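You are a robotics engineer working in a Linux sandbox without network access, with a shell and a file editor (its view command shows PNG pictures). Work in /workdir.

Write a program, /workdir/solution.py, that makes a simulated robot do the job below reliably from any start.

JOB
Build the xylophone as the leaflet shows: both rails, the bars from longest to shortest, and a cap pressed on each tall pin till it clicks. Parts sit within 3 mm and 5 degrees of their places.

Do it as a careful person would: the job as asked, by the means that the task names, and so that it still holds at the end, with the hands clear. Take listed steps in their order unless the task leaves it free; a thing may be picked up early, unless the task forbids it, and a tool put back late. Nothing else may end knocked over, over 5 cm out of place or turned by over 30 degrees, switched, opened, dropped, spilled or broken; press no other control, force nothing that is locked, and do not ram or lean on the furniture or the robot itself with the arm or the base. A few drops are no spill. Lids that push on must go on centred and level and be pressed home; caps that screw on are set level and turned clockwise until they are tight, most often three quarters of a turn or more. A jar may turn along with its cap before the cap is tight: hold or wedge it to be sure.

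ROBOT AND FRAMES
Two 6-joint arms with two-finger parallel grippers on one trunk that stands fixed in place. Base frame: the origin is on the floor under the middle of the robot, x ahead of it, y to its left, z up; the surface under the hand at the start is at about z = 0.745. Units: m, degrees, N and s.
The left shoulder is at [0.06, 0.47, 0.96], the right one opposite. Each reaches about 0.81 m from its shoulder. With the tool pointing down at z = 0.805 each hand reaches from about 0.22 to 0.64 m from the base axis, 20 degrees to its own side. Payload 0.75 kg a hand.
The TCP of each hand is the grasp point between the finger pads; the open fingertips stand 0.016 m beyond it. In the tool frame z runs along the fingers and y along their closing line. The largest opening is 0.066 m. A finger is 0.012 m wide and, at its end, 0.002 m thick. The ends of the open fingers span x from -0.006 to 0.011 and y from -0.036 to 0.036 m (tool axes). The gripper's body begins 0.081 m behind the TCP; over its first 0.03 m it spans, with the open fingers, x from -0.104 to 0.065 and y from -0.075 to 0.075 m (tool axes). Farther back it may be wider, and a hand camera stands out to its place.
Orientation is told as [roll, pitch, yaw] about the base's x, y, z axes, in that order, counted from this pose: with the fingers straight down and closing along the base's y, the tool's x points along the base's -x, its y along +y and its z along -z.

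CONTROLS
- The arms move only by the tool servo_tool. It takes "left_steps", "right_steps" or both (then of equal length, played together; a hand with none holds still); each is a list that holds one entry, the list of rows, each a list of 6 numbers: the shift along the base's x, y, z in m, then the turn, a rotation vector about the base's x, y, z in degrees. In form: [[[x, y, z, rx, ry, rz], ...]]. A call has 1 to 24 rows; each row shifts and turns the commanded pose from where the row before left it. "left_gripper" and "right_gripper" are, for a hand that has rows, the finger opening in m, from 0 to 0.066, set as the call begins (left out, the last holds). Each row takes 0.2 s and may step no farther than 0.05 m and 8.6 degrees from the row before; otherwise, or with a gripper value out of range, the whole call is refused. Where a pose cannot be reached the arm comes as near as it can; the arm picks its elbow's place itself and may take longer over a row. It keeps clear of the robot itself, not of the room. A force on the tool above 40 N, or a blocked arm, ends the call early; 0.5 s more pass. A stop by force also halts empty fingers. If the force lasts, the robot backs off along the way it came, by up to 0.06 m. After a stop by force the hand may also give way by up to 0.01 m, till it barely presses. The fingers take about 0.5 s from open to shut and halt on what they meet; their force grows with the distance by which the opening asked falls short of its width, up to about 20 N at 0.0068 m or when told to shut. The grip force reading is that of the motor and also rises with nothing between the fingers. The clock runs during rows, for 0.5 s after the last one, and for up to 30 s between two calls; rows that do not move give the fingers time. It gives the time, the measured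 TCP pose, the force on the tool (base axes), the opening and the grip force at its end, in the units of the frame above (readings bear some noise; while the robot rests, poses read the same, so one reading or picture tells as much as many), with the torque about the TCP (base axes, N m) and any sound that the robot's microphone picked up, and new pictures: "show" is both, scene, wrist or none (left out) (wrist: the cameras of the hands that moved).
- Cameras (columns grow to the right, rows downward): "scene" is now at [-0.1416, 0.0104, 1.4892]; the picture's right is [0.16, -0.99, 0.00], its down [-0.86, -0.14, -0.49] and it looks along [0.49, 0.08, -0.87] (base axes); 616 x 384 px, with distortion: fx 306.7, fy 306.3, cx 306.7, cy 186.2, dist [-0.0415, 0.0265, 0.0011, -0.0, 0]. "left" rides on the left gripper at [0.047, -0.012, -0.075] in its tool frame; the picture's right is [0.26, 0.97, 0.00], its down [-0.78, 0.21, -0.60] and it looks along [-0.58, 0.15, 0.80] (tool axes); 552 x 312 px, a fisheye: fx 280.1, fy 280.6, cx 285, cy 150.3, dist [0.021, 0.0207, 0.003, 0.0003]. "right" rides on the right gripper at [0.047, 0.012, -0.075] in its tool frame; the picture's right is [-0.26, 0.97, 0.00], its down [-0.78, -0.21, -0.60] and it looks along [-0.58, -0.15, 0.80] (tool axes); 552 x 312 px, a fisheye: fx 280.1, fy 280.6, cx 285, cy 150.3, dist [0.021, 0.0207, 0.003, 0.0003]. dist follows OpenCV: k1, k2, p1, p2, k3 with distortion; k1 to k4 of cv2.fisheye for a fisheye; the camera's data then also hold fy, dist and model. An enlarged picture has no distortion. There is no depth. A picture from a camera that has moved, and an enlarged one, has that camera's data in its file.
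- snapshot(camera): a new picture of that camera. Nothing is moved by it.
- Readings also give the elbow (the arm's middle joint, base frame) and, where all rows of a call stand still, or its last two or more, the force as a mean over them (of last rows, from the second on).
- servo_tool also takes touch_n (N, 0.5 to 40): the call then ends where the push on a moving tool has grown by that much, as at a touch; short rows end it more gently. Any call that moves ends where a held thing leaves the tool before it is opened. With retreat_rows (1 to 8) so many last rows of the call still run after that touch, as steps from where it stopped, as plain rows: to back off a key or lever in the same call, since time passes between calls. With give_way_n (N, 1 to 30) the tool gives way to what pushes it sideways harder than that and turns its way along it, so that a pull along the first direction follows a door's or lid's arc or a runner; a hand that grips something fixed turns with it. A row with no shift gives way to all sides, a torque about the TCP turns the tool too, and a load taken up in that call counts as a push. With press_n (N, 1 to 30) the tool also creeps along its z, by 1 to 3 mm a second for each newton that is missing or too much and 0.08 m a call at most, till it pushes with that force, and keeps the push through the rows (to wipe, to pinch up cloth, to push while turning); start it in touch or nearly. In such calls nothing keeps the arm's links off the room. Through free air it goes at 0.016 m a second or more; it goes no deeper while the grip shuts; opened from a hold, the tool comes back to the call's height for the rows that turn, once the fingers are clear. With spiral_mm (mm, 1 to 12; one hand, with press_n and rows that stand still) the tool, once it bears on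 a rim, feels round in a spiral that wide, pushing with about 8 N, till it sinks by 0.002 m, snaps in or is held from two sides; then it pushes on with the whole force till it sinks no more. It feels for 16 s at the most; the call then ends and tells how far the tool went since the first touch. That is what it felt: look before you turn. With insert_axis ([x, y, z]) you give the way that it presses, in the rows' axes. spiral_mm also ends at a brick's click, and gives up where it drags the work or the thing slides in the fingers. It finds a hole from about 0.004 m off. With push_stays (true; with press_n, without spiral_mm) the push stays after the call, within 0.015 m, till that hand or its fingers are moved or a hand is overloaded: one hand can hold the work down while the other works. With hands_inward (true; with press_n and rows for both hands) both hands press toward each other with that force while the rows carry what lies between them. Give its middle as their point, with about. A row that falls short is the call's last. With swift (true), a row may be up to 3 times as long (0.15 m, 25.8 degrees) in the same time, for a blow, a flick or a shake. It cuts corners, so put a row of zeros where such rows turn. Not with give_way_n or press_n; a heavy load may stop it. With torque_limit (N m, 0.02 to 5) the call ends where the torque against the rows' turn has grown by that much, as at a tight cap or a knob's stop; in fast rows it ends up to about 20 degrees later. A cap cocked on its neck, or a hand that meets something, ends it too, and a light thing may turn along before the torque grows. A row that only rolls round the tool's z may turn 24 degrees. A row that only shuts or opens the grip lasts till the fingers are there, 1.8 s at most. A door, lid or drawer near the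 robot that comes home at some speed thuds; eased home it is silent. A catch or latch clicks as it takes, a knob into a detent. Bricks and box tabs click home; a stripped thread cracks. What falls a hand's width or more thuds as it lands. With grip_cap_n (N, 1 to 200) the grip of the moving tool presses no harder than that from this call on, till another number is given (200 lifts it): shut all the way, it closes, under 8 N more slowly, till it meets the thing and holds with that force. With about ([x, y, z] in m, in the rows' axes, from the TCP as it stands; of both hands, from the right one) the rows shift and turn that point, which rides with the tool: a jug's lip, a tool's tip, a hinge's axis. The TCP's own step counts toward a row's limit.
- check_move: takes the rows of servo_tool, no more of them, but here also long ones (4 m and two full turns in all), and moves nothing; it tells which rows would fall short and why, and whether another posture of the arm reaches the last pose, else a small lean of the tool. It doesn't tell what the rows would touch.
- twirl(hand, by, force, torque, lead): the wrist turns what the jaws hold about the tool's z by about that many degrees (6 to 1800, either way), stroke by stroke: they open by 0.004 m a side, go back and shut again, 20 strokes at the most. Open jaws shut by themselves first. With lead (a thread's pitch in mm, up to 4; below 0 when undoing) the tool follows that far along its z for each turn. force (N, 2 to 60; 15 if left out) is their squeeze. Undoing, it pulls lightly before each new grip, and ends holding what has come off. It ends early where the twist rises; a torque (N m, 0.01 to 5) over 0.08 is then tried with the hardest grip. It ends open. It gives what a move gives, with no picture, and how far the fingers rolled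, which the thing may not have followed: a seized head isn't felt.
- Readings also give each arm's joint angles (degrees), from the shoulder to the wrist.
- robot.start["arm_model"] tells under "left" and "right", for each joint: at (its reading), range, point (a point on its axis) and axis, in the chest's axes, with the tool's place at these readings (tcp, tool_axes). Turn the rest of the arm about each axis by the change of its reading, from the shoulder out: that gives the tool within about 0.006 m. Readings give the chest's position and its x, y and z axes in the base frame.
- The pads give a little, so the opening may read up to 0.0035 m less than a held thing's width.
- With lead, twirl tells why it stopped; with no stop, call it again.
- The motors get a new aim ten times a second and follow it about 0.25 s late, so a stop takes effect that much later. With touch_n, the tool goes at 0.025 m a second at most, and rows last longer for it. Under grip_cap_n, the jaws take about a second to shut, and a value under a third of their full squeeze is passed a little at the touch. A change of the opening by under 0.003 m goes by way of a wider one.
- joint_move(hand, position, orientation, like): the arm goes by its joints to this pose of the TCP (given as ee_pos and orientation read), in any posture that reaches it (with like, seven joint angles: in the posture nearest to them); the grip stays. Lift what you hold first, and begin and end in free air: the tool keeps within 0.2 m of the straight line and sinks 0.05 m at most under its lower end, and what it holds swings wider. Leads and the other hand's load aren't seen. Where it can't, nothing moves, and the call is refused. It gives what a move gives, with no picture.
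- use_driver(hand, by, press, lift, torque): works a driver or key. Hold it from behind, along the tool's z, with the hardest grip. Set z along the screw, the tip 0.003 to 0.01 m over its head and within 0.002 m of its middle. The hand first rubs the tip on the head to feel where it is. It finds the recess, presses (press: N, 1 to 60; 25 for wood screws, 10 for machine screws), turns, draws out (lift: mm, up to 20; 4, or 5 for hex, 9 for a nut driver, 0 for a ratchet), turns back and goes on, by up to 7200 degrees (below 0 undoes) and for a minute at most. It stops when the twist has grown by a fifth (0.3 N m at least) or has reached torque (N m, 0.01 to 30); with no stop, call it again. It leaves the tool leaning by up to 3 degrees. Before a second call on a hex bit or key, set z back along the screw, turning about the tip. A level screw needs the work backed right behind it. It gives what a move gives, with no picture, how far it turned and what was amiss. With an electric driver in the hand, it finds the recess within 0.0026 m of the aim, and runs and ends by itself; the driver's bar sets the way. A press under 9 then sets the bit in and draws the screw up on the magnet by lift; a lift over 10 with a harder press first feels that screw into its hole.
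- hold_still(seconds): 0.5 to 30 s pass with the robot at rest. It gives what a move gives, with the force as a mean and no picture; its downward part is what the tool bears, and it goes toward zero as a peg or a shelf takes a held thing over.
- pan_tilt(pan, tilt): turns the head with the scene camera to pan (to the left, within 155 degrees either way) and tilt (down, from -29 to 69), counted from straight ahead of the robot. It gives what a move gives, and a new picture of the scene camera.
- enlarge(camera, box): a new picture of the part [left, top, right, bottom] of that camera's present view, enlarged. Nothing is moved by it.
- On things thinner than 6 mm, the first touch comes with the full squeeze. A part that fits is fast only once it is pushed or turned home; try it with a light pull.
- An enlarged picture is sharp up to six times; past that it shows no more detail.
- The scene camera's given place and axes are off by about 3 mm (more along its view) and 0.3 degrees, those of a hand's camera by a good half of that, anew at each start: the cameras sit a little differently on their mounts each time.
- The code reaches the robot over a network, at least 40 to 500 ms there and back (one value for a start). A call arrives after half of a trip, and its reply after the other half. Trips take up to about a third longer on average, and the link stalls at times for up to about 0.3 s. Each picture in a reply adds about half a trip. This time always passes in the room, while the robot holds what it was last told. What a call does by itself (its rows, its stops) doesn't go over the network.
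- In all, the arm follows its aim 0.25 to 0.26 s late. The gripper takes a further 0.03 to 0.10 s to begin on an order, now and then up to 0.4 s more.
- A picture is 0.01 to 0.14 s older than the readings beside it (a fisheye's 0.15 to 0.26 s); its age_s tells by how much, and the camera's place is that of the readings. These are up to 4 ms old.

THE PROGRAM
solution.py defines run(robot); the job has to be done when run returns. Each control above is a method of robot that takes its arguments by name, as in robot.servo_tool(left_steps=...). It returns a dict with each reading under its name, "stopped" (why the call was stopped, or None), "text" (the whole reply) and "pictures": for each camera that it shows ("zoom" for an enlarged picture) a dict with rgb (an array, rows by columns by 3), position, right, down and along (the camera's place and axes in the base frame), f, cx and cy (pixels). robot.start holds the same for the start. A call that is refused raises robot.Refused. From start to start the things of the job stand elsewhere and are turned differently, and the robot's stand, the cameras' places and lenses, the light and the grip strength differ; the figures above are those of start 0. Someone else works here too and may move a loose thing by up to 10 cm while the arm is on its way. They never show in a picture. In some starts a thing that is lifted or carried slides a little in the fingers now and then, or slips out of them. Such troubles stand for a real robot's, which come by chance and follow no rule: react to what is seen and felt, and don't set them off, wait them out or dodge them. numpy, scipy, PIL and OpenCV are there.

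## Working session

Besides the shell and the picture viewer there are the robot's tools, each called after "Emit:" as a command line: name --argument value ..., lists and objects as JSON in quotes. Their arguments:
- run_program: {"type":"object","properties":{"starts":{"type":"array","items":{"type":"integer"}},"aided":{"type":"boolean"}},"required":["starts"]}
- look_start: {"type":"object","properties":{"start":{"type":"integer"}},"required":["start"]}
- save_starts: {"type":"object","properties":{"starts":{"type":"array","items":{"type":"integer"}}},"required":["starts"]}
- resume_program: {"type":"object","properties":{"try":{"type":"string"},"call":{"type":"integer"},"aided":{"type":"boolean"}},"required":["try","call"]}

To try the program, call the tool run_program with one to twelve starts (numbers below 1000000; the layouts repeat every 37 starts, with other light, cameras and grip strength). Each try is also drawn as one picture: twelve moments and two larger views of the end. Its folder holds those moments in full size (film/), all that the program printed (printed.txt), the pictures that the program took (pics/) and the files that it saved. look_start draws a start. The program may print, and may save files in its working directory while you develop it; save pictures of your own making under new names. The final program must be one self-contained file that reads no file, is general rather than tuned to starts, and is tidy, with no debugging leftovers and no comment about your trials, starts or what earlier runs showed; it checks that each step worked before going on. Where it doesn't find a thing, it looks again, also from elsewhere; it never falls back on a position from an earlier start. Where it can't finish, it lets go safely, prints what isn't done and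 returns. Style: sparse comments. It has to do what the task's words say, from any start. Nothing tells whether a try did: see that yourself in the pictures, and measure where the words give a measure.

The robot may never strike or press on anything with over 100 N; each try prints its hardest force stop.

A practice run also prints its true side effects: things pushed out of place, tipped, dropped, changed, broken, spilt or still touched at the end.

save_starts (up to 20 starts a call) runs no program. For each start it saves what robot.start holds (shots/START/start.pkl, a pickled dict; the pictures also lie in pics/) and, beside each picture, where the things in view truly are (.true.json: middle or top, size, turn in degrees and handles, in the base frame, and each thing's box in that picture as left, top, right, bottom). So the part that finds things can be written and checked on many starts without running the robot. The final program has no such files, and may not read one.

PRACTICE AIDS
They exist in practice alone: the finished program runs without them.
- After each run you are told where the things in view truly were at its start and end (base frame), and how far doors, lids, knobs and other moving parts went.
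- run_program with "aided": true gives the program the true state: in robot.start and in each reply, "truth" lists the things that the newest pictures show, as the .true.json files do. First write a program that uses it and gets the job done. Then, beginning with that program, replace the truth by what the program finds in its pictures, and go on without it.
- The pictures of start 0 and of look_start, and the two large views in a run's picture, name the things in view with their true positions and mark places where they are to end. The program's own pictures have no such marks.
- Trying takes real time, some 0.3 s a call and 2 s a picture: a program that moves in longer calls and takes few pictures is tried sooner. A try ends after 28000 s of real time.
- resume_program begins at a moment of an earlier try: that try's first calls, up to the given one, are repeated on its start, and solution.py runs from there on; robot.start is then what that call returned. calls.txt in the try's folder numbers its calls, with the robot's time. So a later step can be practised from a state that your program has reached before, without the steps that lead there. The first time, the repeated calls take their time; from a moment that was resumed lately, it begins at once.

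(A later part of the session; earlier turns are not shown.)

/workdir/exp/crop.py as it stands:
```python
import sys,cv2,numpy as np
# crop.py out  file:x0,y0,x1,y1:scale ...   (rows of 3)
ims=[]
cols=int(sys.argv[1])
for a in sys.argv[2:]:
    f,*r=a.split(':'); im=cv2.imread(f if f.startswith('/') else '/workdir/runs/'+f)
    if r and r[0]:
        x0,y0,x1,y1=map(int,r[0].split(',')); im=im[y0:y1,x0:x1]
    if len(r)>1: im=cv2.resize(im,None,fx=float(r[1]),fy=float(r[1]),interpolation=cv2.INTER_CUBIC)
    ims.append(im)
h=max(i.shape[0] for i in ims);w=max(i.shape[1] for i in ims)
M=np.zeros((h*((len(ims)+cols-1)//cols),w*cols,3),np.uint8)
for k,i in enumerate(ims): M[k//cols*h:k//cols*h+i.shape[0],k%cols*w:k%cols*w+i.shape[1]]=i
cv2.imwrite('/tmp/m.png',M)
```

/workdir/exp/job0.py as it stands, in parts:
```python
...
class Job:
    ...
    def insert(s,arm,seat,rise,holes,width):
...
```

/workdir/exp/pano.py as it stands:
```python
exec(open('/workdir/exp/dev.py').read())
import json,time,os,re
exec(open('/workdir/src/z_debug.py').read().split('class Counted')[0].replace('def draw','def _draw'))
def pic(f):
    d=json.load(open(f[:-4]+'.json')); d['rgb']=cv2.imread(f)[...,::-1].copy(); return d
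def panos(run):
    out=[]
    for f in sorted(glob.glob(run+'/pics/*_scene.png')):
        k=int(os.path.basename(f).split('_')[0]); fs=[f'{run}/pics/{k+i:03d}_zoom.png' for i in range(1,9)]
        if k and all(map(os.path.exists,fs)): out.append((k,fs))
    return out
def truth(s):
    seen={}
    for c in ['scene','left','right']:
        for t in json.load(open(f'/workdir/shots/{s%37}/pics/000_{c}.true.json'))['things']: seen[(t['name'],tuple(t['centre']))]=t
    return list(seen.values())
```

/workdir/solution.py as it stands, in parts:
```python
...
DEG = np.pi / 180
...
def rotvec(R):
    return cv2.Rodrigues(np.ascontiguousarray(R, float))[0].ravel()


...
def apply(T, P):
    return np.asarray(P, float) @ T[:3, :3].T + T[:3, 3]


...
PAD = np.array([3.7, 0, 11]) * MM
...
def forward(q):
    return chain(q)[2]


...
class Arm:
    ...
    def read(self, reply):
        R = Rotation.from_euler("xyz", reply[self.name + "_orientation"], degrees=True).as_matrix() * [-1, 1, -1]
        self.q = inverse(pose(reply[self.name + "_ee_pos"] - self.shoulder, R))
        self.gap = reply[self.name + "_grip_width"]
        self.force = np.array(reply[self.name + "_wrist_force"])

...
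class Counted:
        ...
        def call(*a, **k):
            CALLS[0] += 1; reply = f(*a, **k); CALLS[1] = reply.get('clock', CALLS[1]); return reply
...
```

```bash
cd /workdir; echo == 55; grep -B9 -A5 "pop" runs/036_start55/log.txt | grep -v "pic " | cut -c1-150 | head -90; grep -B6 -A3 "left the tool" runs/036_start{119,49,77,80}/log.txt | cut -c1-170
```

```text
== 55
held 1.00 35 0.44 bla:1.00 [-0.0 0.0 0.0 0.0 -0.0 0.0] gap 12.50
  pin 0.56 10 0.71 [0.2 0.5 0.0 0.0 0.0 0.0]
  hover 1.39 [0.1 -1.3 13.0]
  hover 0.33 [0.3 0.1 11.0]
  thread [0.9 0.1 0.6]
  press 10 [0.2 -0.4 0.2] [6.1 5.2 6.2]
   !!  snap []
  press 14 [0.3 -0.5 -0.4] [-3.5 -3.8 18.2]
   !!  pop []
  base shift 1.50
MOVE a cap right from 0.491,-0.096,0.807 t0 to seat u-2 z10 l30 c0 gap26 call444 t792
travel right 4 [-3.0 1.9 2.6 -0.2 -0.5 -0.3]
orient 0.35 181 [0.7 1.5 -3.0 0.2 0.8 0.5] False
--
   !! right hand): the force on the tool passed its limit at 47 N (t None []
  cut short
travel right 5 [15.1 4.9 47.7 2.2 3.7 -1.5]
   !! right hand): the force on the tool passed its limit at 40 N (t None []
   !! right hand): the force on the tool passed its limit at 40 N (t None []
  put down [-19.9 6.2 62.1 -2.1 4.0 -1.0]
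TROUBLE a cap does not get down to the mat
   !! right hand): the force on the tool passed its limit at 40 N (t None []
  cut short
   !!  pop []
   !! right hand): the force on the tool passed its limit at 40 N (t None []
  cut short
   !! right hand): the force on the tool passed its limit at 47 N (t None []
  cut short
   !! right hand): the force on the tool passed its limit at 40 N (t None []
  cut short
   !!  pop []
travel right 5 [-2.2 -10.7 22.4 1.2 1.4 1.0]
   !! right hand): the force on the tool passed its limit at 40 N (t None []
   !! (right hand): the force on the tool passed its limit at 40 N ( None []
  put down [-0.9 -13.0 38.2 -1.9 1.7 1.4]
TROUBLE a cap does not get down to the mat
   !! (right hand): the force on the tool passed its limit at 40 N ( None []
   !!  pop, pop []
travel right 26 [-0.6 -1.2 0.2 -0.3 -0.3 -0.0]
TROUBLE the base is not in sight
TROUBLE the base is not in sight
TROUBLE the base is not in sight
TROUBLE the base is not in sight
runs/036_start119/log.txt-  pic 125 pin
runs/036_start119/log.txt-  hover 1.26 [0.3 -0.6 14.1]
runs/036_start119/log.txt-  hover 1.60 [-0.6 -1.3 9.7]
runs/036_start119/log.txt-  thread [0.4 -1.2 3.3]
runs/036_start119/log.txt-   !!  snap []
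runs/036_start119/log.txt-  press 10 [0.1 -0.2 1.1] [4.3 -5.8 12.2]
runs/036_start119/log.txt:   !! left hand): the held thing left the tool; the commanded pose i None []
runs/036_start119/log.txt-  base shift 1.64
runs/036_start119/log.txt-MOVE a cap left from 0.317,0.293,0.756 t0 to seat u-2 z10 l30 c0 gap26 call471 t867
runs/036_start119/log.txt-travel left 10 [2.2 0.8 -5.2 -0.2 0.7 -0.0]
--
runs/036_start49/log.txt-sight bar 4 1.00 88 0.27 hol:1.00 red:1.00 [0.2 -0.1 -0.1 -0.5 0.2 -0.1]
runs/036_start49/log.txt-  pic 54 sight bar 4
runs/036_start49/log.txt-  at grip 0.26 [-0.0 0.1 -0.3 -0.3 0.0 -0.5]
runs/036_start49/log.txt-  gripped 25.10 [-0.2 -0.4 -0.5 -0.3 -0.1 -0.2]
runs/036_start49/log.txt-held 0.95 82 0.35 hol:0.83 red:1.00 [0.6 0.4 0.1 -0.6 2.2 -0.1] gap 26.00
runs/036_start49/log.txt-  pic 55 held
runs/036_start49/log.txt:   !! left hand): the held thing left the tool; the commanded pose i None []
runs/036_start49/log.txt-TROUBLE the part slipped out of the fingers
runs/036_start49/log.txt-travel left 16 [-0.8 -0.2 0.8 -0.1 0.1 -0.2]
runs/036_start49/log.txt-survey 13 loose; 8 caps []
--
runs/036_start77/log.txt-  pic 71 sight bar 6
runs/036_start77/log.txt-  at grip 0.87 [-0.7 0.5 -0.2 -0.0 -0.0 0.0]
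runs/036_start77/log.txt-  gripped 25.20 [0.4 0.1 0.3 -0.2 0.3 -0.1]
runs/036_start77/log.txt-  searched for the held part
runs/036_start77/log.txt-held 0.86 72 0.56 hol:0.88 red:0.85 [0.2 -0.2 -7.7 -1.0 8.0 -0.3] gap 25.60
runs/036_start77/log.txt-  pic 72 held
runs/036_start77/log.txt:   !! (right hand): the held thing left the tool; the commanded pose None []
runs/036_start77/log.txt-TROUBLE the part slipped out of the fingers
runs/036_start77/log.txt-travel right 23 [0.1 -0.5 0.5 -0.0 -0.3 0.3]
runs/036_start77/log.txt-survey 11 loose; 8 caps []
--
runs/036_start80/log.txt-MOVE bar 7 right from 0.649,-0.316,0.749 t28 to 0.38,0.01,90 u0 z14 l39 c12 gap50 call289 t524 skew-24,-8
runs/036_start80/log.txt-travel right 4 [-0.9 -0.2 -1.2 0.1 0.4 -0.3]
runs/036_start80/log.txt-orient 0.72 357 [0.0 0.1 0.8 0.3 -0.2 -0.3] True
runs/036_start80/log.txt-sight bar 7 0.97 71 0.27 hol:1.00 red:0.96 [0.1 -0.1 0.7 0.2 -0.3 0.1]
runs/036_start80/log.txt-  pic 84 sight bar 7
runs/036_start80/log.txt-  at grip 0.47 [-0.0 -0.4 -0.6 -0.2 0.0 0.2]
runs/036_start80/log.txt:   !! right hand): the held thing left the tool; the commanded pose  None []
runs/036_start80/log.txt-  gripped 0.00 [8.7 -5.6 -3.0 0.4 0.8 -0.6]
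runs/036_start80/log.txt-  gripped 0.00 [8.8 -5.8 -3.1 0.5 0.8 -0.6]
runs/036_start80/log.txt-TROUBLE the fingers missed bar 7
```

```bash
cd /workdir; grep -A16 "def press" runs/032_start39/solution.py; grep -A5 "def release" runs/032_start39/solution.py; cat > /tmp/rel.py <<'E'
import sys,re,numpy as np
sys.path.insert(0,'/workdir')
src=open('/workdir/solution.py').read().split("import pickle, time")[0]
exec(src)
def show(run,a,b):
    prev=None
    for l in open(f'/workdir/runs/{run}/lead.txt'):
        w=l.split(); c=int(w[2])
        if a<=c<=b:
            v=np.array(w[4:],float); T=forward(v[6:12]*DEG); p=apply(T,PAD)*1000
            C=forward((v[6:12]+v[:6])*DEG)
            if prev is not None: print(c,w[1],w[3],'dp',np.round(p-prev[0],1),'dR',np.round(rotvec(T[:3,:3]@prev[1].T)/DEG,1),'lag',v[:6],'F',v[12:])
            prev=p,T[:3,:3]
for a in sys.argv[1:]:
    r,x,y=a.split(':'); print('==',r); show(r,int(x),int(y))
E
for r in 032_start39 032_start41 032_start45; do grep -B40 "pop" runs/$r/log.txt | grep MOVE | tail -1; done
```

```text
    def press(self, most):
        """Pushes harder and harder till the cap clicks."""
        arm = self.arm
        for force in range(10, most + 1, 4):
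            if not arm.clicked:
                arm.drive([arm.joints(self.stance(0))] * 2, loaded=True, load=arm.bearing(force))
                say("  press", force, self.misses().ravel() / MM, arm.force)  #DBG
        arm.drive([arm.q] * 2, loaded=True)

    def push_home(self):
        """Presses a cap that was found standing on its pin."""
        T = gripped(self.arm)
        self.seat = pose(self.seat[:3, 3], (inv(self.base) @ T)[:3, :3])
        self.base = shifted(self.base, (T - self.place())[:3, 3] * [1, 1, 0])
        self.arm.clicked = False
        self.press(22)

    def release(self, arm, extra):
        gap, arm.part = arm.width + extra, None
        arm.grip(gap)
        arm.line(shifted(arm.tool(), approach(arm.tool()) * HOVER), step=0.007)

    def put_down(self, move, look=True):
MOVE a cap right from 0.396,-0.013,0.763 t90 to seat u-2 z9 l42 c7 gap26 call382 t654
MOVE a cap left from 0.452,0.403,0.745 t0 to seat u-2 z10 l30 c0 gap26 call437 t827
MOVE a cap right from 0.329,-0.378,0.745 t0 to seat u-2 z10 l30 c0 gap26 call384 t714
```

```bash
cd /workdir; python3 /tmp/rel.py 032_start39:396:404 032_start41:451:460 032_start45:398:406 036_start119:518:523 036_start53:472:477 036_start124:387:392 036_start77:513:518 036_start55:437:444
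```

```text
== 032_start39
397 right 0 dp [192.8 -97.6  32.2] dR [-35.9 -32.5  84. ] lag [-0.34  0.93  0.41 -0.41 -0.14  0.76] F [0.  1.5 4.2]
398 right 0 dp [ 1.3 -2.1 -4.9] dR [-0.  -0.1 -0.1] lag [-0.08  0.68  0.23  0.34  0.19  0.05] F [1.7 2.1 3.6]
401 right 0 dp [-14.9  -0.4  -8.6] dR [ 0.2  0.2 -0.1] lag [ 0.38 -0.76  0.16  0.06  0.27 -0.09] F [ 7.5  7.3 -5.1]
402 right 0 dp [-0.7 -0.6  0.9] dR [-0.6  0.  -0.1] lag [ 0.19 -0.72 -0.45 -0.12 -0.17 -0.13] F [-0.7 -1.3 -5.9]
403 right 0 dp [0.7 2.2 0.9] dR [ 0.5 -0.1  0.3] lag [-0.29 -0.68 -0.35 -0.24  0.03  0.35] F [-2.  -0.4 -3.9]
404 right 0 dp [ 0.3 -0.8 -1.1] dR [ 0.   0.1 -0.3] lag [-0.23  0.64  0.52 -0.55  0.16  0.47] F [-2.4 -1.   2. ]
== 032_start41
454 left 0 dp [-0.5 -0.2  1.6] dR [-0.4 -0.4 -0.4] lag [-0.27 -0.6   0.33  0.42  0.25 -0.71] F [ 8.3 -8.1 -3.9]
455 left 0 dp [0.3 2.9 0.8] dR [ 0.4 -0.3  0.7] lag [-0.26  0.9  -0.63 -0.33  0.07  0.3 ] F [-5.1  7.9  1.1]
456 left 0 dp [ 0.2 -2.  -2.4] dR [-0.   0.1 -0.1] lag [-0.15  0.52 -0.18 -0.37 -0.31  0.78] F [-6.6  8.3  1.6]
457 left 1 dp [-0.1 -0.5 -6.5] dR [-0.2 -0.1 -0.4] lag [ 0.33  1.04  0.37  0.22 -0.17 -0.58] F [-0.2 -0.7  5.7]
458 left 1 dp [ 0.   1.8 -5.1] dR [-0.1  0.4  0.2] lag [ 0.07  1.87  1.   -0.47  0.66 -0.7 ] F [ 6.5 -4.8 11.7]
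459 left 1 dp [-0.2 -0.2 -0.5] dR [0.1 0.2 0.3] lag [-0.39  2.14  0.87 -0.59  0.74 -0.63] F [-0.3  2.2 12.3]
460 left 1 dp [ 0.2 -0.1  0.4] dR [ 0.1 -0.1 -0.3] lag [-0.24  0.7   0.37 -0.23  0.19 -0.5 ] F [0.5 0.7 5.5]
== 032_start45
400 right 0 dp [-1.2 -1.9  1.9] dR [-0.6  0.3  0.1] lag [-0.4  -0.46 -0.64  0.11  0.02 -0.08] F [ 1.5  4.  -5. ]
401 right 0 dp [ 1.6 -0.3  0.8] dR [ 0.6  0.  -0.7] lag [-0.21  0.89 -0.42 -0.09 -0.23  0.01] F [-8.6 -9.5  0.5]
402 right 0 dp [ 1.2  0.1 -0.3] dR [-0.3 -0.3  0.7] lag [ 0.33  0.9  -0.44  0.01 -0.05 -0.06] F [-6.2 -7.2  1.5]
403 right 0 dp [-1.9  0.2 -1.6] dR [ 0.2  0.6 -0.4] lag [ 0.3   0.83 -0.41 -0.49  0.06  0.53] F [ -7.4 -10.1   1.9]
404 right 0 dp [ 0.9 -0.2 -1.4] dR [-0.3 -0.1  0.1] lag [ 0.31  0.52 -0.15 -0.46 -0.39  0.59] F [ -7.7 -10.7   2.4]
405 right 1 dp [ 2.   1.2 -6.3] dR [ 0.4 -0.6 -0.2] lag [ 0.29  0.7   0.82  0.07 -0.3  -0.07] F [-0.2  0.   5.1]
406 right 1 dp [-1.4 -0.2 -5.5] dR [-0.2  0.3  0.3] lag [ 0.27  1.66  1.44  1.44  0.62 -0.54] F [-0.6  0.2 12.2]
== 036_start119
519 left 0 dp [-1.3  2.2 -0.8] dR [0.8 0.4 0.1] lag [ 0.31 -0.76 -0.44  0.57 -0.34 -0.23] F [-1.7  0.7 -4.6]
520 left 1 dp [ 2.9 -1.1 -7. ] dR [-0.5 -0.8 -0.2] lag [ 0.22  0.81  0.26 -0.27 -0.02 -0.26] F [-0.1 -2.3  2.5]
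521 left 1 dp [-0.9  0.3 -2.6] dR [-0.   0.3  0.1] lag [-0.29  1.88  0.26 -1.32  0.49 -0.38] F [0.2 3.2 9. ]
522 left 1 dp [-2.7  0.7 -6.4] dR [0.4 0.8 0.1] lag [-0.19  0.55  0.57  0.04  0.18 -0.68] F [ 5.5 -6.9  2.3]
523 left 0 dp [-1.9 -0.8 34.2] dR [ 0.4  0.  -0.7] lag [ 0.04 -0.62 -0.68 -0.3   0.29 -0.13] F [-0.9  0.4 -5.9]
== 036_start53
473 left 0 dp [-1.4 -1.   0.3] dR [-0.  -0.1 -0.1] lag [-0.34 -0.73  0.47  0.4  -0.22 -0.5 ] F [ 9.  -8.9 -5.1]
474 left 1 dp [-0.4  0.1 -9.1] dR [ 0.1 -0.4 -0.4] lag [-0.22  0.99  0.02 -0.27 -0.02 -0.23] F [-0.3  0.5  3.9]
475 left 1 dp [ 0.3 -0.1 -2.8] dR [-0.3  0.2  0.6] lag [ 0.22  1.89  0.33 -1.37  0.68  0.26] F [-2.2  3.   9.3]
476 left 1 dp [-2.3  1.  -5.2] dR [ 0.6  0.3 -0.2] lag [ 0.36  0.75  0.42 -0.73  0.32  0.29] F [ 3.4 -6.3  3.2]
477 left 0 dp [-1.7 -1.2 33.4] dR [ 0.4 -0.2 -0.3] lag [ 0.06 -0.84 -0.52 -0.55  0.22  0.41] F [ 0.1 -1.3 -6.5]
== 036_start124
388 right 0 dp [ 1.   0.3 -2.6] dR [-0.3 -0.2  0.6] lag [-0.29  0.65  0.41  0.02 -0.19 -0.2 ] F [-2.  -2.5  2.7]
389 right 1 dp [ 0.  -0.  -9.7] dR [ 0.2  0.1 -0. ] lag [-0.21  0.76  0.3  -0.17 -0.05  0.52] F [0.3 2.  3.3]
390 right 1 dp [ 0.3 -0.5 -1.1] dR [ 0.2  0.1 -0.4] lag [0.36 2.03 0.36 1.09 0.38 0.16] F [-2.6 -7.4 12.1]
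391 right 1 dp [-2.5  0.2 -4.4] dR [-0.2  0.5  0. ] lag [0.12 0.82 0.67 0.31 0.26 0.21] F [3.2 6.3 4.6]
392 right 0 dp [-2.3 -1.  31.3] dR [-0.6  0.2  0.3] lag [-0.06 -0.87 -0.73  0.28  0.11 -0.23] F [-0.9 -0.2 -5.1]
== 036_start77
514 left 0 dp [ 0.9  0.7 -1.1] dR [0.3 0.1 0.3] lag [-0.26  0.48 -0.15  0.34 -0.13 -0.39] F [-8.8  8.3  2.6]
515 left 1 dp [ 0.7 -0.7 -8.1] dR [-0.1 -0.5 -0.4] lag [-0.21  0.73  0.35 -0.3  -0.02 -0.17] F [ 1.8 -0.5  3.8]
516 left 1 dp [-0.5  0.2 -2. ] dR [-0.2  0.3  0.2] lag [ 0.22  1.84  1.13 -1.13  0.62 -0.18] F [-2.2  0.7 13.8]
517 left 1 dp [-3.3  0.7 -6.6] dR [0.2 0.5 0.3] lag [ 0.41  0.64  0.34 -0.68  0.46  0.5 ] F [ 3.  -4.7  4.6]
518 left 0 dp [-1.8  0.8 31.2] dR [ 0.4  0.2 -0.1] lag [ 0.37 -0.98 -0.63 -0.37  0.22  0.44] F [-1.8  0.  -6.8]
== 036_start55
438 right 0 dp [1.7 2.4 0.6] dR [ 0.5 -0.5  0.3] lag [ 0.33  0.92 -0.46  0.12  0.41  0.13] F [-3.1 -6.   3.6]
439 right 0 dp [-1.5 -1.1 -2.6] dR [-0.4  0.5  0.1] lag [ 0.34  0.75 -0.51  0.01  0.47 -0.06] F [-8.  -8.1  1.1]
440 right 1 dp [  0.7   0.  -10.2] dR [-0.4 -0.2 -0. ] lag [ 0.24  0.51  0.56  0.17 -0.22  0.41] F [ 0.3 -0.9  5.6]
441 right 1 dp [-0.7 -0.6 -0.5] dR [ 0.4  0.3 -0.5] lag [0.34 0.57 1.25 1.   0.24 0.35] F [6.1 5.2 6.2]
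442 right 1 dp [ 0.1 -0.  -0.5] dR [-0.1 -0.1  0.1] lag [0.33 2.36 1.53 1.44 0.52 0.21] F [-3.5 -3.8 18.2]
443 right 1 dp [-1.7  0.5 -3.9] dR [-0.3  0.3  0.2] lag [0.09 0.77 0.74 0.53 0.32 0.24] F [4.5 3.8 9.2]
444 right 0 dp [-1.4  0.  29.6] dR [-0.5  0.5  0.4] lag [ 0.03 -1.26 -0.34  0.21  0.18 -0.1 ] F [ 1.3  1.  -7.6]
```

```bash
cd /workdir; cat > /tmp/rel2.py <<'E'
import sys,re,glob,numpy as np
src=open('/workdir/solution.py').read().split("import pickle, time")[0]
exec(src)
for pat in sys.argv[1:]:
  out=[]
  for run in sorted(glob.glob(f'/workdir/runs/{pat}')):
    rows=[]
    for l in open(run+'/lead.txt'):
        w=l.split(); v=np.array(w[4:],float); T=forward(v[6:12]*DEG); rows.append((int(w[2]),w[1],int(w[3]),apply(T,PAD)*1000,v))
    caps=[int(re.search(r'call(\d+)',l).group(1)) for l in open(run+'/log.txt') if l.startswith('MOVE a cap') and 'to seat' in l]
    if not caps: continue
    s=[]
    for i in range(3,len(rows)):
        a,b,c,d=rows[i-3:i+1]
        if d[0]>caps[0] and a[1]==d[1] and b[2] and a[2] and 20<d[3][2]-c[3][2]<45 and abs(c[3][2]-b[3][2])<10 and not d[2]:
            s.append(np.r_[c[3]-b[3],b[3]-a[3]]); 
    out+=s
    print(run[-12:],' '.join('%.1f'%x[2] for x in s))
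  out=np.array(out); print(len(out),'mean',out.mean(0).round(2),'sd',out.std(0).round(2),'min',out.min(0).round(1),'max',out.max(0).round(1))
E
python3 /tmp/rel2.py '032*' '036*'
```

```text
/032_start15 -0.5 -1.6 -0.7 -1.0 -1.7 0.2 -2.6 -1.1
/032_start16 -1.0 0.2 -1.8 -0.6 -0.6 -3.0 -1.6 -2.5
/032_start37 -1.3 -0.9 -0.7 -0.4 -0.6 -1.2 -2.0 -0.8
/032_start39 -1.3 -0.1 -1.4 -0.9 -0.2 -1.0 -1.1 -0.9
/032_start41 -0.2 -0.7 -0.3 0.2 -0.7 -0.3 -2.2 -1.6
/032_start44 -1.1 -0.8 0.1 -1.3 0.1 -3.7 -1.8 -0.1
/032_start45 -0.2 -0.9 -1.8 -0.5 0.3 -0.4 -1.2 -1.7
/032_start47 -0.8 -0.6 -0.1 -1.8 -0.4 -0.8 -0.5
/032_start50 -0.8 -0.5 -1.4 -1.4 -0.2 -0.7 -0.4 -0.9
/032_start54 -0.3 -1.0 -0.1 -0.9 -2.0 -2.0 -0.2 -1.2
79 mean [-0.38  0.01 -0.94  0.    0.01  0.08] sd [0.69 0.84 0.77 0.19 0.12 0.15] min [-2.8 -1.9 -3.7 -0.5 -0.2 -0.4] max [1.1 2.1 0.3 0.8 0.3 0.4]
036_start118 -3.0 -4.0 -4.2 -2.0 0.3 -3.7 -1.8 -2.6
036_start119 0.5 -0.4 -1.9 -3.5 -6.4 -1.7 -4.2
036_start124 -0.4 -4.4 -1.1 -2.2 -4.9 -2.9 -3.4 -4.5
036_start128 -2.6 -1.0 -3.4 -3.2 0.0 -1.0 -2.5 -1.9
/036_start49 -1.0 -3.7 -3.9 -0.2 -1.8 -0.6 -1.0 -2.4
/036_start53 -2.1 -3.5 -4.0 -3.4 -5.2 -3.0 -5.3 -2.6
/036_start55 -2.3 -3.9 -3.9 -0.1 -4.6 -4.3
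/036_start56 -0.9 -3.7 -0.9 -4.4 -4.3 -3.4 -3.5 -4.0
/036_start75 -1.1 -1.9 -3.7 -5.4 -5.7 -3.2 -2.1 -1.9
/036_start77 -1.3 -3.9 -2.5 -1.9 -6.6 -2.5 -4.0 -2.2
/036_start80 -0.7 -0.9 -0.8 -1.8 -2.4 0.2 -2.3 -2.7
/036_start85 -4.4 -3.1 -3.4 -3.3 -4.1 0.1 -0.8 -3.2
93 mean [-1.47  0.07 -2.69  0.1  -0.1  -1.68] sd [1.05 1.27 1.58 0.61 0.45 1.17] min [-4.  -2.8 -6.6 -3.4 -2.4 -6.8] max [ 1.4  3.4  0.5  1.3  0.8 -0.2]
```

```bash
cd /workdir; grep -A14 "call464 t749" runs/036_start49/log.txt | cut -c1-150; echo; grep -A30 "call444 t792" runs/036_start55/log.txt | cut -c1-150; python3 exp/crop.py 2 036_start49/d117.jpg 036_start49/d118.jpg
```

```text
MOVE a cap right from 0.454,-0.209,0.756 t0 to seat u-2 z10 l30 c0 gap26 call464 t749
travel right 9 [-1.3 1.0 2.3 -0.6 0.1 -0.1]
orient 0.83 95 [0.3 0.1 1.3 0.2 0.8 -0.1] True
  cap [98.4] tilt 0.00 level 756.00 1.73
sight a cap 1.00 45 0.25 bla:1.00 [-0.3 0.2 -0.2 -0.0 0.0 -0.0]
  pic 118 sight a cap
   !!  pop []
  at grip 3.80 [4.1 -1.3 -5.8 0.4 -0.0 0.8]
TROUBLE the fingers are stopped on their way down
travel right 24 [-0.9 -0.9 0.7 -0.2 0.2 0.1]
survey 5 loose; 8 caps []
  pic 119 survey
MOVE a cap left from 0.548,0.413,0.756 t0 to seat u-2 z10 l30 c0 gap26 call483 t766
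travel left 17 [-1.4 -1.4 0.1 -0.2 -0.3 -0.1]
orient 0.72 39 [-3.5 -0.3 1.3 -0.4 -0.4 -0.0] False

MOVE a cap right from 0.491,-0.096,0.807 t0 to seat u-2 z10 l30 c0 gap26 call444 t792
travel right 4 [-3.0 1.9 2.6 -0.2 -0.5 -0.3]
orient 0.35 181 [0.7 1.5 -3.0 0.2 0.8 0.5] False
  pic 117 orient
  cap [36.3 35.7 35.5 34.8] tilt 90.00 level 806.00 1.20
sight a cap 0.38 20 0.48 bla:0.38 [2.6 -4.6 5.9 -89.9 -6.2 0.0]
  pic 118 sight a cap
TROUBLE a cap is not where it was
travel right 26 [-1.7 -0.0 0.1 0.3 -0.2 -0.2]
survey 8 loose; 10 caps []
  pic 119 survey
MOVE a cap left from 0.415,0.409,0.745 t0 to seat u-2 z10 l30 c0 gap26 call458 t806
travel left 23 [-0.5 -0.7 -0.3 0.1 0.2 -0.1]
orient 0.84 61 [1.5 -1.1 -0.4 -0.2 0.2 -0.3] True
  cap [99.4] tilt 0.00 level 745.00 1.27
sight a cap 1.00 44 0.15 bla:1.00 [-1.0 0.2 -0.2 0.0 0.0 0.0]
  pic 120 sight a cap
  at grip 0.82 [-0.4 0.2 -0.9 -0.2 0.5 0.1]
  gripped 12.60 [-2.2 -1.4 -0.2 0.3 0.1 -0.1]
held 0.64 23 0.45 bla:0.64 [0.6 -0.8 0.0 0.0 0.0 -0.0] gap 12.60
  pic 121 held
travel left 17 [0.1 2.3 -2.3 -0.4 -0.1 -0.3]
  base others 0.60 0.62
base 0.65 152 0.54 bra:0.33 hol:0.80 map:0.36 red:0.65 wal:0.00 woo:0.95 [2.1 0.5 -1.8 0.2 0.1 -0.3]
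  pic 122 base
  misses [13.4 3.9 18.8]
held 0.89 34 0.56 bla:0.89 [0.2 0.0 0.0 0.0 0.1 -0.0] gap 12.60
  pin 0.31 5 0.45 [0.3 0.5 -0.0 0.0 0.0 0.0]
  pic 123 pin
  hover 1.59 [1.6 0.3 12.0]
  hover 0.75 [0.4 0.3 12.2]
```

View /tmp/m.png

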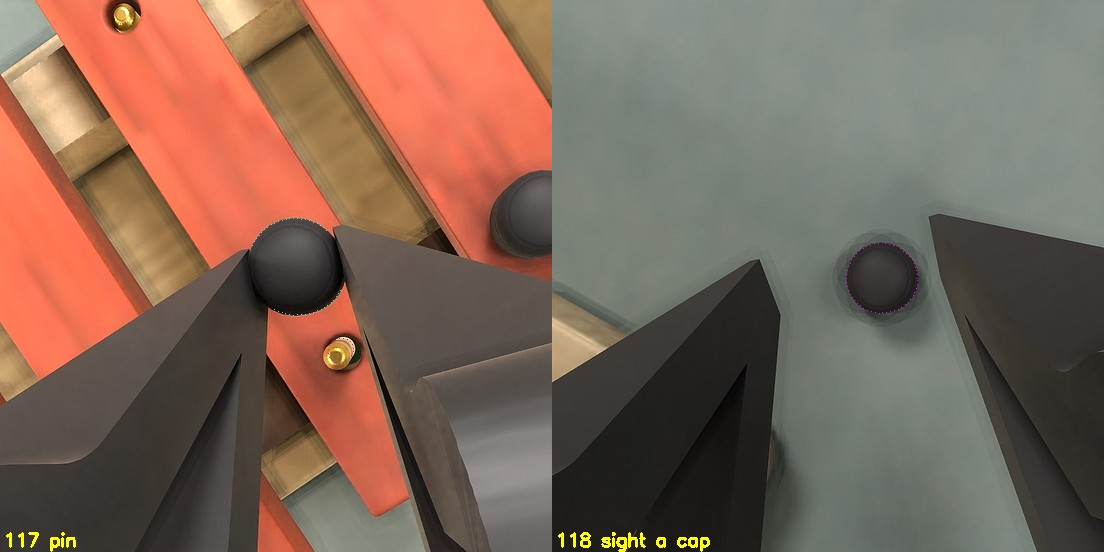

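```bash
cd /workdir; cat src/e_world.py src/g_plan.py; cat exp/rep.py
```

```text
# ---------------------------------------------------------------- the table and what is on it

CELL, CORNER, CELLS = 2 * MM, np.array([-0.1, -0.9]), (550, 900)
# The front edge and the top of the deck that carries the arms.
DECK = (0.185, 0.845)
# Beyond this a carried part is well over the table.
OVER_TABLE = 0.31
DOWN = np.diag([-1.0, 1.0, -1.0])


class Part:
    """A piece of the kit: T is where it lies, on is its pose on the base once it is fitted."""

    def __init__(self, kind, name, shapes, size, T=None):
        self.kind, self.name, self.shapes, self.size = kind, name, shapes, np.array(size)
        self.T, self.on, self.sure, self.looks = T, None, False, 0
        cuts = np.linspace(-0.5, 0.5, int(size[0] / 0.02) + 2) * size[0]
        self.solids = [block((a + b) / 2, 0, 0, size[2], b - a, size[1]) for a, b in zip(cuts, cuts[1:])]
        self.body = block(0, 0, 0, min(size[2], RAIL_H), size[0], size[1], 9)
        if kind in ("base", "cap"):
            self.solids = [V for _, V in shapes]
        self.solids += [V[::4] for colour, V in shapes if colour == "brass"]
        self.points = np.vstack(self.solids)

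    def tilt(self):
        return np.arccos(np.clip(self.T[2, 2], -1, 1))

    def middle(self):
        return apply(self.T, EZ * self.size[2] / 2)


def new_cap(T):
    return Part("cap", "a cap", cap_shapes(), (2 * CAP_R, 2 * CAP_R, CAP_H), T)


def cells(P):
    return np.clip(np.round((P[..., :2] - CORNER) / CELL).astype(int), 0, np.array(CELLS) - 1)


def disc(radius):
    k = 2 * int(round(radius / CELL)) + 1
    return cv2.getStructuringElement(cv2.MORPH_ELLIPSE, (k, k))


def raise_to(z, V):
    at = cells(V)
    low, high = at.min(0), at.max(0) + 1
    patch = z[low[0]:high[0], low[1]:high[1]]
    mask = cv2.fillConvexPoly(np.zeros(patch.shape, np.uint8), cv2.convexHull((at - low)[:, ::-1].astype(np.int32)), 1)
    np.maximum(patch, mask * V[:, 2].max(), out=patch, casting="unsafe")


def bare_floor():
    """Heights of the table and of the robot's own deck and feet."""
    z = np.full(CELLS, TABLE, np.float32)
    raise_to(z, block(0, 0, 0, DECK[1], 2 * DECK[0], 1.7))
    for y in (-0.47, 0.47):
        raise_to(z, ring(0.06, y, 0.93, 0.13))
    return z


class Ground:
    """A map of heights that tells how far points are above everything near them."""

    def __init__(self, floor, parts):
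        self.z = floor.copy()
        for part in parts:
            for V in part.solids:
                raise_to(self.z, apply(part.T, V))
        self.grown = {}

    def height(self, P, near):
        k = int(round(near / CELL))
        if k not in self.grown:
            self.grown[k] = cv2.dilate(self.z, disc(near))
        at = cells(P)
        return self.grown[k][at[..., 0], at[..., 1]]

    def room(self, P, near):
        return (P[..., 2] - self.height(P, near)).min(-1)


def lean_rotation(azimuth, lean):
    """The tool with its camera toward azimuth and its fingers leaning that way."""
    return rot(EZ * (azimuth + np.pi)) @ rot(EY * lean) @ DOWN


def sweep(arm, goal, pull):
    """Poses from the hand's to goal, round the shoulder, turning the way that the wrist allows."""
    ends = []
    for T in (arm.tool(), goal):
        w = T[:3, 3] - HAND * T[:3, 2] - arm.shoulder
        M = T[:3, :3] @ DOWN
        twist = np.arctan2(M[1, 0] - M[0, 1], M[0, 0] + M[1, 1])
        roll = arm.joints(T)[5]
        ends.append(np.r_[np.hypot(w[0], w[1]), heading(w), wrap(twist - heading(w) + roll) - roll, T[2, 3],
                          rotvec(rot(-EZ * twist) @ M)])
    a, b = ends
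    d = b - a
    n = int(max(np.hypot(d[0], 0.6 * d[1]) / 0.012, abs(d[3]) / 0.012, (abs(d[1] + d[2]) + np.linalg.norm(d[4:])) / (3 * DEG))) + 1
    out = []
    for t in np.linspace(0, 1, n + 1):
        radius, bearing, spin, z, *tilt = a + t * d
        R = rot(EZ * (bearing + spin)) @ rot(tilt) @ DOWN
        radius -= pull * np.sin(np.pi * t)
        p = arm.shoulder + radius * np.array([np.cos(bearing), np.sin(bearing), 0]) + HAND * R[:, 2]
        out.append(pose([p[0], p[1], z], R))
    return out


def route(arm, goal, ground):
    """Joint waypoints to goal: up as far as needed, across and down. None if there is no clear way."""
    points = np.vstack([BODY, finger_points(arm.gap)] + ([apply(arm.held, arm.part.points)] if arm.part else []))
    margin = 0.016 if arm.part else 0.022
    best = None
    for pull in (0, 0.04, -0.05, 0.09, -0.1, 0.15):
        across = sweep(arm, goal, pull)
        need = np.array([margin - ground.room(apply(T, points), 0.012) for T in across])
        z = np.array([T[2, 3] for T in across])
        rise = np.maximum(z, np.maximum.accumulate((z + need)[::-1])[::-1]) - z
        fall = np.maximum(z, np.maximum.accumulate(z + need)) - z
        lift = np.maximum(np.minimum(rise, fall), 0)
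        lift = np.max([np.maximum(lift[k] - 0.006 * np.abs(np.arange(len(z)) - k).clip(3) + 0.018, 0) * (lift[k] > 0)
                       for k in range(len(z))], 0)
        path = [shifted(across[0], EZ * h) for h in np.arange(0, lift[0], 0.006)]
        path += [shifted(T, EZ * h) for T, h in zip(across, lift)]
        path += [shifted(goal, EZ * h) for h in np.arange(0, lift[-1], 0.006)[::-1]]
        qs = arm.joints(np.array(path))
        low, high = np.minimum(LOW, qs[[0, -1]].min(0) - DEG), np.maximum(HIGH, qs[[0, -1]].max(0) + DEG / 2)
        ahead = np.array([(T @ arm.held if arm.part else goal)[0, 3] for T in across])
        cost = lift.max() + 0.2 * abs(pull) + 2 * max(min(*ahead[[0, -1]], OVER_TABLE) - ahead.min(), 0)
        if np.all((qs > low) & (qs < high)) and np.abs(np.diff(qs, axis=0)).max() < 20 * DEG and (best is None or cost < best[0]):
            best = (cost, qs)
            if cost < 0.07:
                break
    if best is None:
        return None
    qs, pace = best[1], 2.4 if arm.part else 3.0
    last = len(qs) - 1
    marks = np.unique(np.clip(np.r_[np.arange(1, last - 1.5, pace), last - 1.5, last - 0.4, last], 0, last))
    return [qs[int(m)] + (m - int(m)) * (qs[min(int(m) + 1, last)] - qs[int(m)]) for m in marks]


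# ---------------------------------------------------------------- choosing grips

HOVER = 0.035
NEVER = 1e3
# Tool poses in the part's axes before and after the fingers have squared it up, its width, and the room it needs.
GRIP = np.dtype([("open", float, (4, 4)), ("shut", float, (4, 4)), ("width", float), ("span", float), ("cost", float), ("fits", bool)])


class Move:
    """One carry: the arm, its grip on the part, and the part's poses before and after."""

    def __init__(self, arm, part, grip, gap, start, end, cost):
        self.arm, self.part, self.grip, self.gap = arm, part, grip, gap
        self.start, self.end, self.cost = start, end, cost
        self.seat = self.settled = None
        self.skewed = False


def grip_at(point, azimuth, lean, back=0.0):
    R = lean_rotation(azimuth, lean)
    return pose(point - R @ (PAD + EZ * back), R)


def view_cost(lean):
    """Leaning by about 30 degrees puts the hand's camera right over the fingertips."""
    return np.abs(lean - 30 * DEG) / (12 * DEG) + 2 * (lean < 0)


def grips(part, skewed):
    """The ways to hold a part; skewed ones serve only to fetch it from an awkward place."""
    out = []
    if part.kind == "cap":
        ways = [(lean, 0) for lean in np.r_[-42:45:3, 51:310:3]] + list(product(range(-42, 45, 7), (-2.5, 2.5)))
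        for lean, aside in ways:
            G = grip_at(np.array([aside * MM, 0, CAP_H / 2]), 0, lean * DEG, (3.2 if lean < 45 else 2.2) * MM)
            cost = view_cost(lean * DEG) * (lean < 45) + abs(aside)
            out.append((G, G, 2 * CAP_R, 2 * CAP_R + 0.004 * skewed, cost, lean < 45 and not aside))
    elif part.kind == "rail" and part.tilt() > 55 * DEG:
        z = max(part.points[:, 2].max() - 0.009, 0.0275)
        for u, lean in product(PIN_U[3:5], np.r_[50:70:4, -66:-46:4] * DEG):
            G = grip_at(np.array([u, 0, z]), np.pi / 2, lean)
            out.append((G, G, 4.5 * MM, 4.5 * MM, 0, False))
    else:
        rail = part.kind == "rail"
        sides = [(pose(), part.size[1])] if part.tilt() < 60 * DEG else []
        sides += [(pose(EZ * BAR_H / 2, rot(EX * a * DEG)), BAR_H) for a in (-90, 90) if not rail and part.tilt() > 30 * DEG]
        spots = np.arange(-0.156, 0.16, 0.013) if rail else np.arange(-5, 6) * min(0.069 * part.size[0], part.size[0] / 10 - 0.004)
        spots = np.r_[spots, np.array([-1, 1]) * (part.size[0] / 2 - 0.012 - 0.008 * skewed)]
        leans = [-35, 10, 28, 34, 39] if skewed else [-35, -20, 0, 10, 18, 25, 30, 34, 38, 41]
        skews = product((0, -12, 12, -24, 24, -34, 34), (0, -8, 8)) if skewed else [(0, 0)]
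        for (twist, roll), u, lean, extra in product(skews, spots, np.array(leans) * DEG, (0, 2.5 * MM, 4.5 * MM)):
            tip = np.array([u, 0, 2.5 * MM + extra])
            G = grip_at(tip + EZ * 4.8 * MM * (np.cos(lean) + abs(np.sin(lean))), 0, lean)
            fits = not skewed and (not rail or 0.085 < abs(u) < 0.12)
            lever = abs(u) / 0.1 if not rail else max(abs(u) - 0.1, 0) / 0.02
            cost = view_cost(lean) + lever + extra / 0.002 + abs(twist) / 4 + abs(roll) / 3
            aslant = turned(turned(G, EZ * twist * DEG, tip), EX * roll * DEG, tip)
            for side, width in sides:
                span = (width + 0.022 * abs(np.sin(twist * DEG))) / np.cos(twist * DEG)
                out.append((side @ aslant, side @ G, width, span, cost, fits and width > BAR_H))
    return np.array(out, GRIP)


def gripped(arm):
    """Where the held part is, by the joints' readings."""
    return arm.tool() @ arm.held


def approach(T):
    """The way up from a grip at T that keeps between the fingers."""
    return unit(EZ - T[2, 1] * T[:3, 1])


def from_deck(P):
    return np.hypot(np.maximum(P[..., 0] - DECK[0], 0), np.maximum(P[..., 2] - DECK[1], 0))


class Planner:
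    """Finds the next carry for a part: to its seat if one grip serves there and here, else to a better spot."""

    def __init__(self, table, arms, part, skewed=False, later=False):
        self.table, self.arms, self.part = table, arms, part
        self.others = table.ground(part)
        self.finished = Ground(self.others.z, table.to_come())
        self.others = self.finished if later else self.others
        self.grips = grips(part, skewed)
        self.turns = np.array([flat([0, 0, 0], a) for a in np.arange(0, 360, 10 if part.kind == "cap" else 180) * DEG])
        self.here = self.picks(part.T, self.grips, Ground(self.others.z, [part]))

    def rate(self, arm, T, grips, state, ground, pin=None):
        """For each grip, with the part at T: the cost, the part's pose among its equal ones, and the opening."""
        equal = T @ self.turns
        poses = equal[:, None] @ grips[state]
        cost = np.zeros(poses.shape[:2])
        for lift in (HOVER, 0):
            q = arm.joints(shifted(poses, EZ * lift))
            slack = np.minimum(q - LOW, HIGH - q) - SPARE
            cost += (ramp(slack, 7 * DEG, 0) ** 2).sum(-1) * 1.5 + NEVER * (slack.min(-1) < 0)
        if state == "shut":
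            cost += 4 * ramp(q[..., 2], 50 * DEG, 28 * DEG) ** 2
        if self.part.kind == "cap":
            cost += NEVER * (np.abs(poses[..., 2, 1]) > 0.1) + (poses[..., 2, 0] < 0) * 0.5
        if pin is not None:
            cost += np.linalg.norm((poses[..., :3, :3] @ PAD + poses[..., :3, 3] - pin)[..., :2], axis=-1) / 0.015
        cost += 8 * ramp(from_deck(poses[..., :3, 3] - HAND * poses[..., :3, 2]), 0.1, 0.07) + 4 * ramp(q[..., 2], 146 * DEG, 155 * DEG)
        for M, weight in arm.mishaps:
            turn = 3 - (poses[..., :3, :3] * M[:3, :3]).sum((-1, -2))
            cost += weight * np.exp(-((poses[..., :2, 3] - M[:2, 3]) ** 2).sum(-1) / 0.04 ** 2 - turn / 0.15)
        good = (cost < NEVER) & (poses[..., 2, 2] < -0.6)
        gaps = np.broadcast_to(grips["span" if state == "open" else "width"], cost.shape) + 0.005
        fingers = finger_points(0)
        apart = np.sign(fingers[:, 1:2].reshape(2, -1).mean(1)).repeat(len(fingers) // 2)[:, None] * EY / 2
        hand = spread(poses[good], BODY)
        body = ground.room(hand, 0.006)
        bare, tight, roomy, wide = (self.others.room(spread(poses[good], fingers + apart * (gaps[good] + extra)[:, None, None]), near) > 0.5 * MM
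                                    for extra, near in ((0, 0), (0, 0.002), (0, 0.004), (0.007, 0.002)))
        cost[good] += NEVER * ((body < 0.003) | ~bare) + 3 * ramp(body, 0.012, 0.003) + 7 * ~tight + 1.5 * ~roomy + 1.5 * ~wide
        cost[good] += 3 * ramp(from_deck(hand).min(-1), 0.022, 0.005)
        cost[~good] = NEVER
        gaps[good] += 0.007 * wide
        best, each = cost.argmin(0), np.arange(len(grips))
        return cost[best, each], equal[best], gaps[best, each]

    def picks(self, T, grips, ground):
        """For each arm the cheapest grips on the part at T, with their costs, poses and openings."""
        out = {}
        for arm in self.arms:
            cost, starts, gaps = self.rate(arm, T, grips, "open", ground)
            cost = cost + grips["cost"]
            keep = [k for k in np.argsort(cost)[:250] if cost[k] < NEVER]
            if keep:
                out[arm] = grips[keep], cost[keep], starts[keep], gaps[keep]
        return out

    def carry(self, T, picks, fit):
        """The cheapest move that leaves the part at T."""
        moves, pin = [], None
        if fit and self.part.kind == "bar":
            pin = min(apply(T, np.outer([-1, 1], EX) * 0.277 * self.part.size[0]), key=lambda p: apply(inv(self.table.base.T), p)[0])
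        for arm, (grips, cost, starts, gaps) in picks.items():
            there, ends, _ = self.rate(arm, T, grips, "shut", self.others, pin)
            total = cost + there + NEVER * (fit & ~grips["fits"])
            k = total.argmin()
            moves.append(Move(arm, self.part, grips[k], gaps[k], starts[k], ends[k], total[k]))
        return min((move for move in moves if move.cost < NEVER), key=lambda move: move.cost, default=None)

    def to_seat(self, seats, picks):
        moves = []
        for seat in seats:
            move = self.carry(self.table.base.T @ seat, picks, True)
            if move:
                move.seat = inv(self.table.base.T) @ move.end
                moves.append(move)
        return min(moves, key=lambda move: move.cost, default=None)

    def spots(self, R):
        """Free level places for the part turned like R, those in front of the base first."""
        table = self.table
        x, y = np.meshgrid(np.arange(-0.15, 0.151, 0.02), np.arange(-0.36, 0.361, 0.03))
        at = apply(table.mat, np.c_[x.ravel(), y.ravel(), 0 * x.ravel()])
        at = at[np.argsort(np.linalg.norm((at - apply(table.base.T, -0.15 * EX)) * [1, 0.7, 0], axis=1))]
        body = self.part.body @ R.T
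        under = at[:, None] + body - body.mean(0)
        high = self.finished.height(under, 0.024 if self.part.kind == "cap" else 0.012).max(1)
        low = self.others.height(at[:, None] + 0.7 * (body - body.mean(0)), 0).min(1)
        level = (high - low < MM) & (np.abs(low - MAT) < MM)
        return [pose(np.r_[p[:2] - body.mean(0)[:2], z - body[:, 2].min() + MM], R) for p, z in zip(at[level], high[level])]

    def stances(self):
        """Turns in which to let the part go and those that it then falls into, the most wanted first."""
        part = self.part
        if part.kind == "cap":
            wanted = [(0, 0)] if part.tilt() < 45 * DEG else [(20, 0)] if part.tilt() < 135 * DEG else [(110, 90)]
            return [(rot(EZ * yaw) @ rot(EY * a * DEG), rot(EZ * yaw) @ rot(EY * b * DEG))
                    for a, b in wanted for yaw in np.arange(0, 360, 30 if a else 360) * DEG]
        if part.kind == "rail":
            tilts = (-22, 22) if part.tilt() > 55 * DEG else (0,)
        else:
            tilts = (0, -48, 48) if part.tilt() > 30 * DEG else (0,)
        return [(rot(EZ * yaw) @ rot(EX * a * DEG), rot(EZ * yaw)) for a in tilts for yaw in np.arange(0, 180, 15) * DEG]

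    def to_spot(self, seats):
        """A move to a free spot: best one from which the part can be fitted, else one that turns it or brings it in."""
        part, found, middle = self.part, [], apply(self.table.base.T, -0.15 * EX)
        upright = Part(part.kind, part.name, part.shapes, part.size, pose())
        square = grips(upright, False)
        places = [(rank, T, R) for loose, R in self.stances() for rank, T in list(enumerate(self.spots(loose)))[:90:3]]
        for rank, T, R in sorted(places, key=lambda place: place[0]):
            if not self.here or len(found) > 40 or (rank > 8 and any(move.cost < 50 for move in found)):
                break
            move = self.carry(T, self.here, False)
            if not move:
                continue
            centre = apply(T, EZ * part.size[2] / 2)
            move.settled = pose([*centre[:2] - R[:2, 2] * part.size[2] / 2, self.others.height(centre, 0) - (part.body @ R.T)[:, 2].min()], R)
            after = R[2, 2] > 0.9 and self.to_seat(seats, self.picks(move.settled, square, self.others))
            far, was = (np.linalg.norm((p - middle)[:2]) for p in (centre, part.middle()))
            move.cost += (after.cost if after else 100) + 20 * far + 4 * (T[2, 2] < 0.8)
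            if after or far < was - 0.05 or R[2, 2] > part.T[2, 2] + 0.05:
                found.append(move)
        return min(found, key=lambda move: move.cost, default=None)

    def least(self):
        return min((cost[0] for _, cost, _, _ in self.here.values()), default=NEVER)

    def to_ground(self, arm):
        """The move that lays down what the arm holds, as level as it can."""
        G, T = inv(arm.held), gripped(arm)
        picks = {arm: (np.array([(G, G, arm.width, arm.width, 0, False)], GRIP), np.zeros(1), [T], [arm.gap])}
        for R in [loose for loose, _ in self.stances()] + [rot(EZ * yaw * DEG) @ T[:3, :3] for yaw in (0, 45, -45, 90, -90)]:
            for spot in self.spots(R)[:60:4]:
                move = self.carry(spot, picks, False)
                if move:
                    return move
        return None


def plan(table, arms, part, seats, park=False):
    """The next move for a part, to one of the seats unless it is only to be parked."""
    planner = Planner(table, arms, part)
    direct = None if park else planner.to_seat(seats, planner.here)
    if direct and (direct.cost < 9 or table.pin_under(part)):
        return direct
    staged = planner.to_spot(seats)
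    if direct and not (staged and staged.cost + 3 < direct.cost):
        return direct
    if staged and (part.kind != "cap" or planner.least() < 7):
        return staged
    if part.kind == "cap" and part.tilt() > 0.1:
        part.T = pose(part.middle() - EZ * CAP_H / 2)
    elif staged:
        return staged
    move = Planner(table, arms, part, skewed=True).to_spot(seats)
    if move:
        move.skewed = True
    return move


def in_the_way(table, arms, part):
    """Whether a loose part lies on the base, or where the finished kit would bar the way to it."""
    kit, body = Ground(table.floor * 0, [table.base] + table.to_come()), apply(part.T, part.body)
    if kit.height(body, 0.004).any():
        return True
    return kit.height(body, 0.08).any() and Planner(table, arms, part, later=True).least() > max(7, Planner(table, arms, part).least() + 2)


def seat_in_reach(table, arms, part):
    planner = Planner(table, arms, part)
    usual = grips(Part(part.kind, part.name, part.shapes, part.size, pose()), False)
    return bool(planner.picks(table.base.T @ table.seats[part], usual[usual["fits"]], planner.others))
exec(open('/workdir/exp/pano.py').read())
import gzip
def load(path):
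    class Loader(pickle.Unpickler):
        def persistent_load(s,k): return None if k=='robot' else globals()[k]
    job=Loader(gzip.open(path)).load(); tb=job.table
    for a in job.arms: a.mishaps=getattr(a,'mishaps',[])
    tb.head=getattr(tb,'head',np.array([-0.14,0,1.49]))
    for p in [tb.base]+tb.rails+tb.bars+tb.caps: p.sure=getattr(p,'sure',True); p.looks=0
    for i,b in enumerate(tb.bars): b.shapes=bar_shapes(i)
    return job
def calls(run):
    L=[l.split() for l in open(run+'/calls.txt') if l[0].isdigit()]
    z=sorted(glob.glob(run+'/pics/*_zoom.png'),key=lambda f:int(os.path.basename(f).split('_')[0]))
    e=[int(l[0]) for l in L if l[3]=='enlarge']; assert len(e)==len(z),(len(e),len(z))
    return dict(zip(e,z)),[int(l[0]) for l in L if l[3]=='pan_tilt']
def states(run): return {int(s[-7:-3]):s for s in sorted(glob.glob(run+'/state*.gz'))}
def survey(run,call):
    P,_=calls(run); S=states(run); before=[c for c in S if c<call]
    v=stitch([pic(P[call+i]) for i in range(1,9)])
    if before: tb=load(S[max(before)]).table; v.balance(tb.gain)
    else: tb=Table(); v.balance(); tb.first_look(v)
    v.T=shifted(v.told,tb.head_error); return tb,v
def sighting(run,call):
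    P,_=calls(run); job=load(states(run)[call]); log=open(run+'/log.txt').read()
    m=re.search(r'MOVE (.*?) (left|right) from ([-\d.]+),([-\d.]+),([-\d.]+).* gap(\d+) call%d '%call,log)
    arm=job.arms[m[2]=='right']; at=np.array([float(m[k]) for k in (3,4,5)])
    part=min([p for p in job.table.loose() if p.name==m[1]],key=lambda p:np.linalg.norm(p.T[:3,3]-at))
    a0=Arm(type('R',(),dict(start=pickle.load(open('/workdir/shots/%d/start.pkl'%(int(run.split('start')[1])%37),'rb'))))(),arm.name)
    seq=[P[c] for c in sorted(P) if c>call][:2]
    arm.q=inverse(shifted(View(pic(seq[0])).told@inv(a0.eye),-arm.shoulder)); arm.gap=int(m[6])*MM; arm.swung=False
    arm.robot=type('R',(),dict(enlarge=lambda s,**k:{'pictures':{'zoom':pic(seq.pop(0))}}))()
    return job,arm,part
show=draw
```

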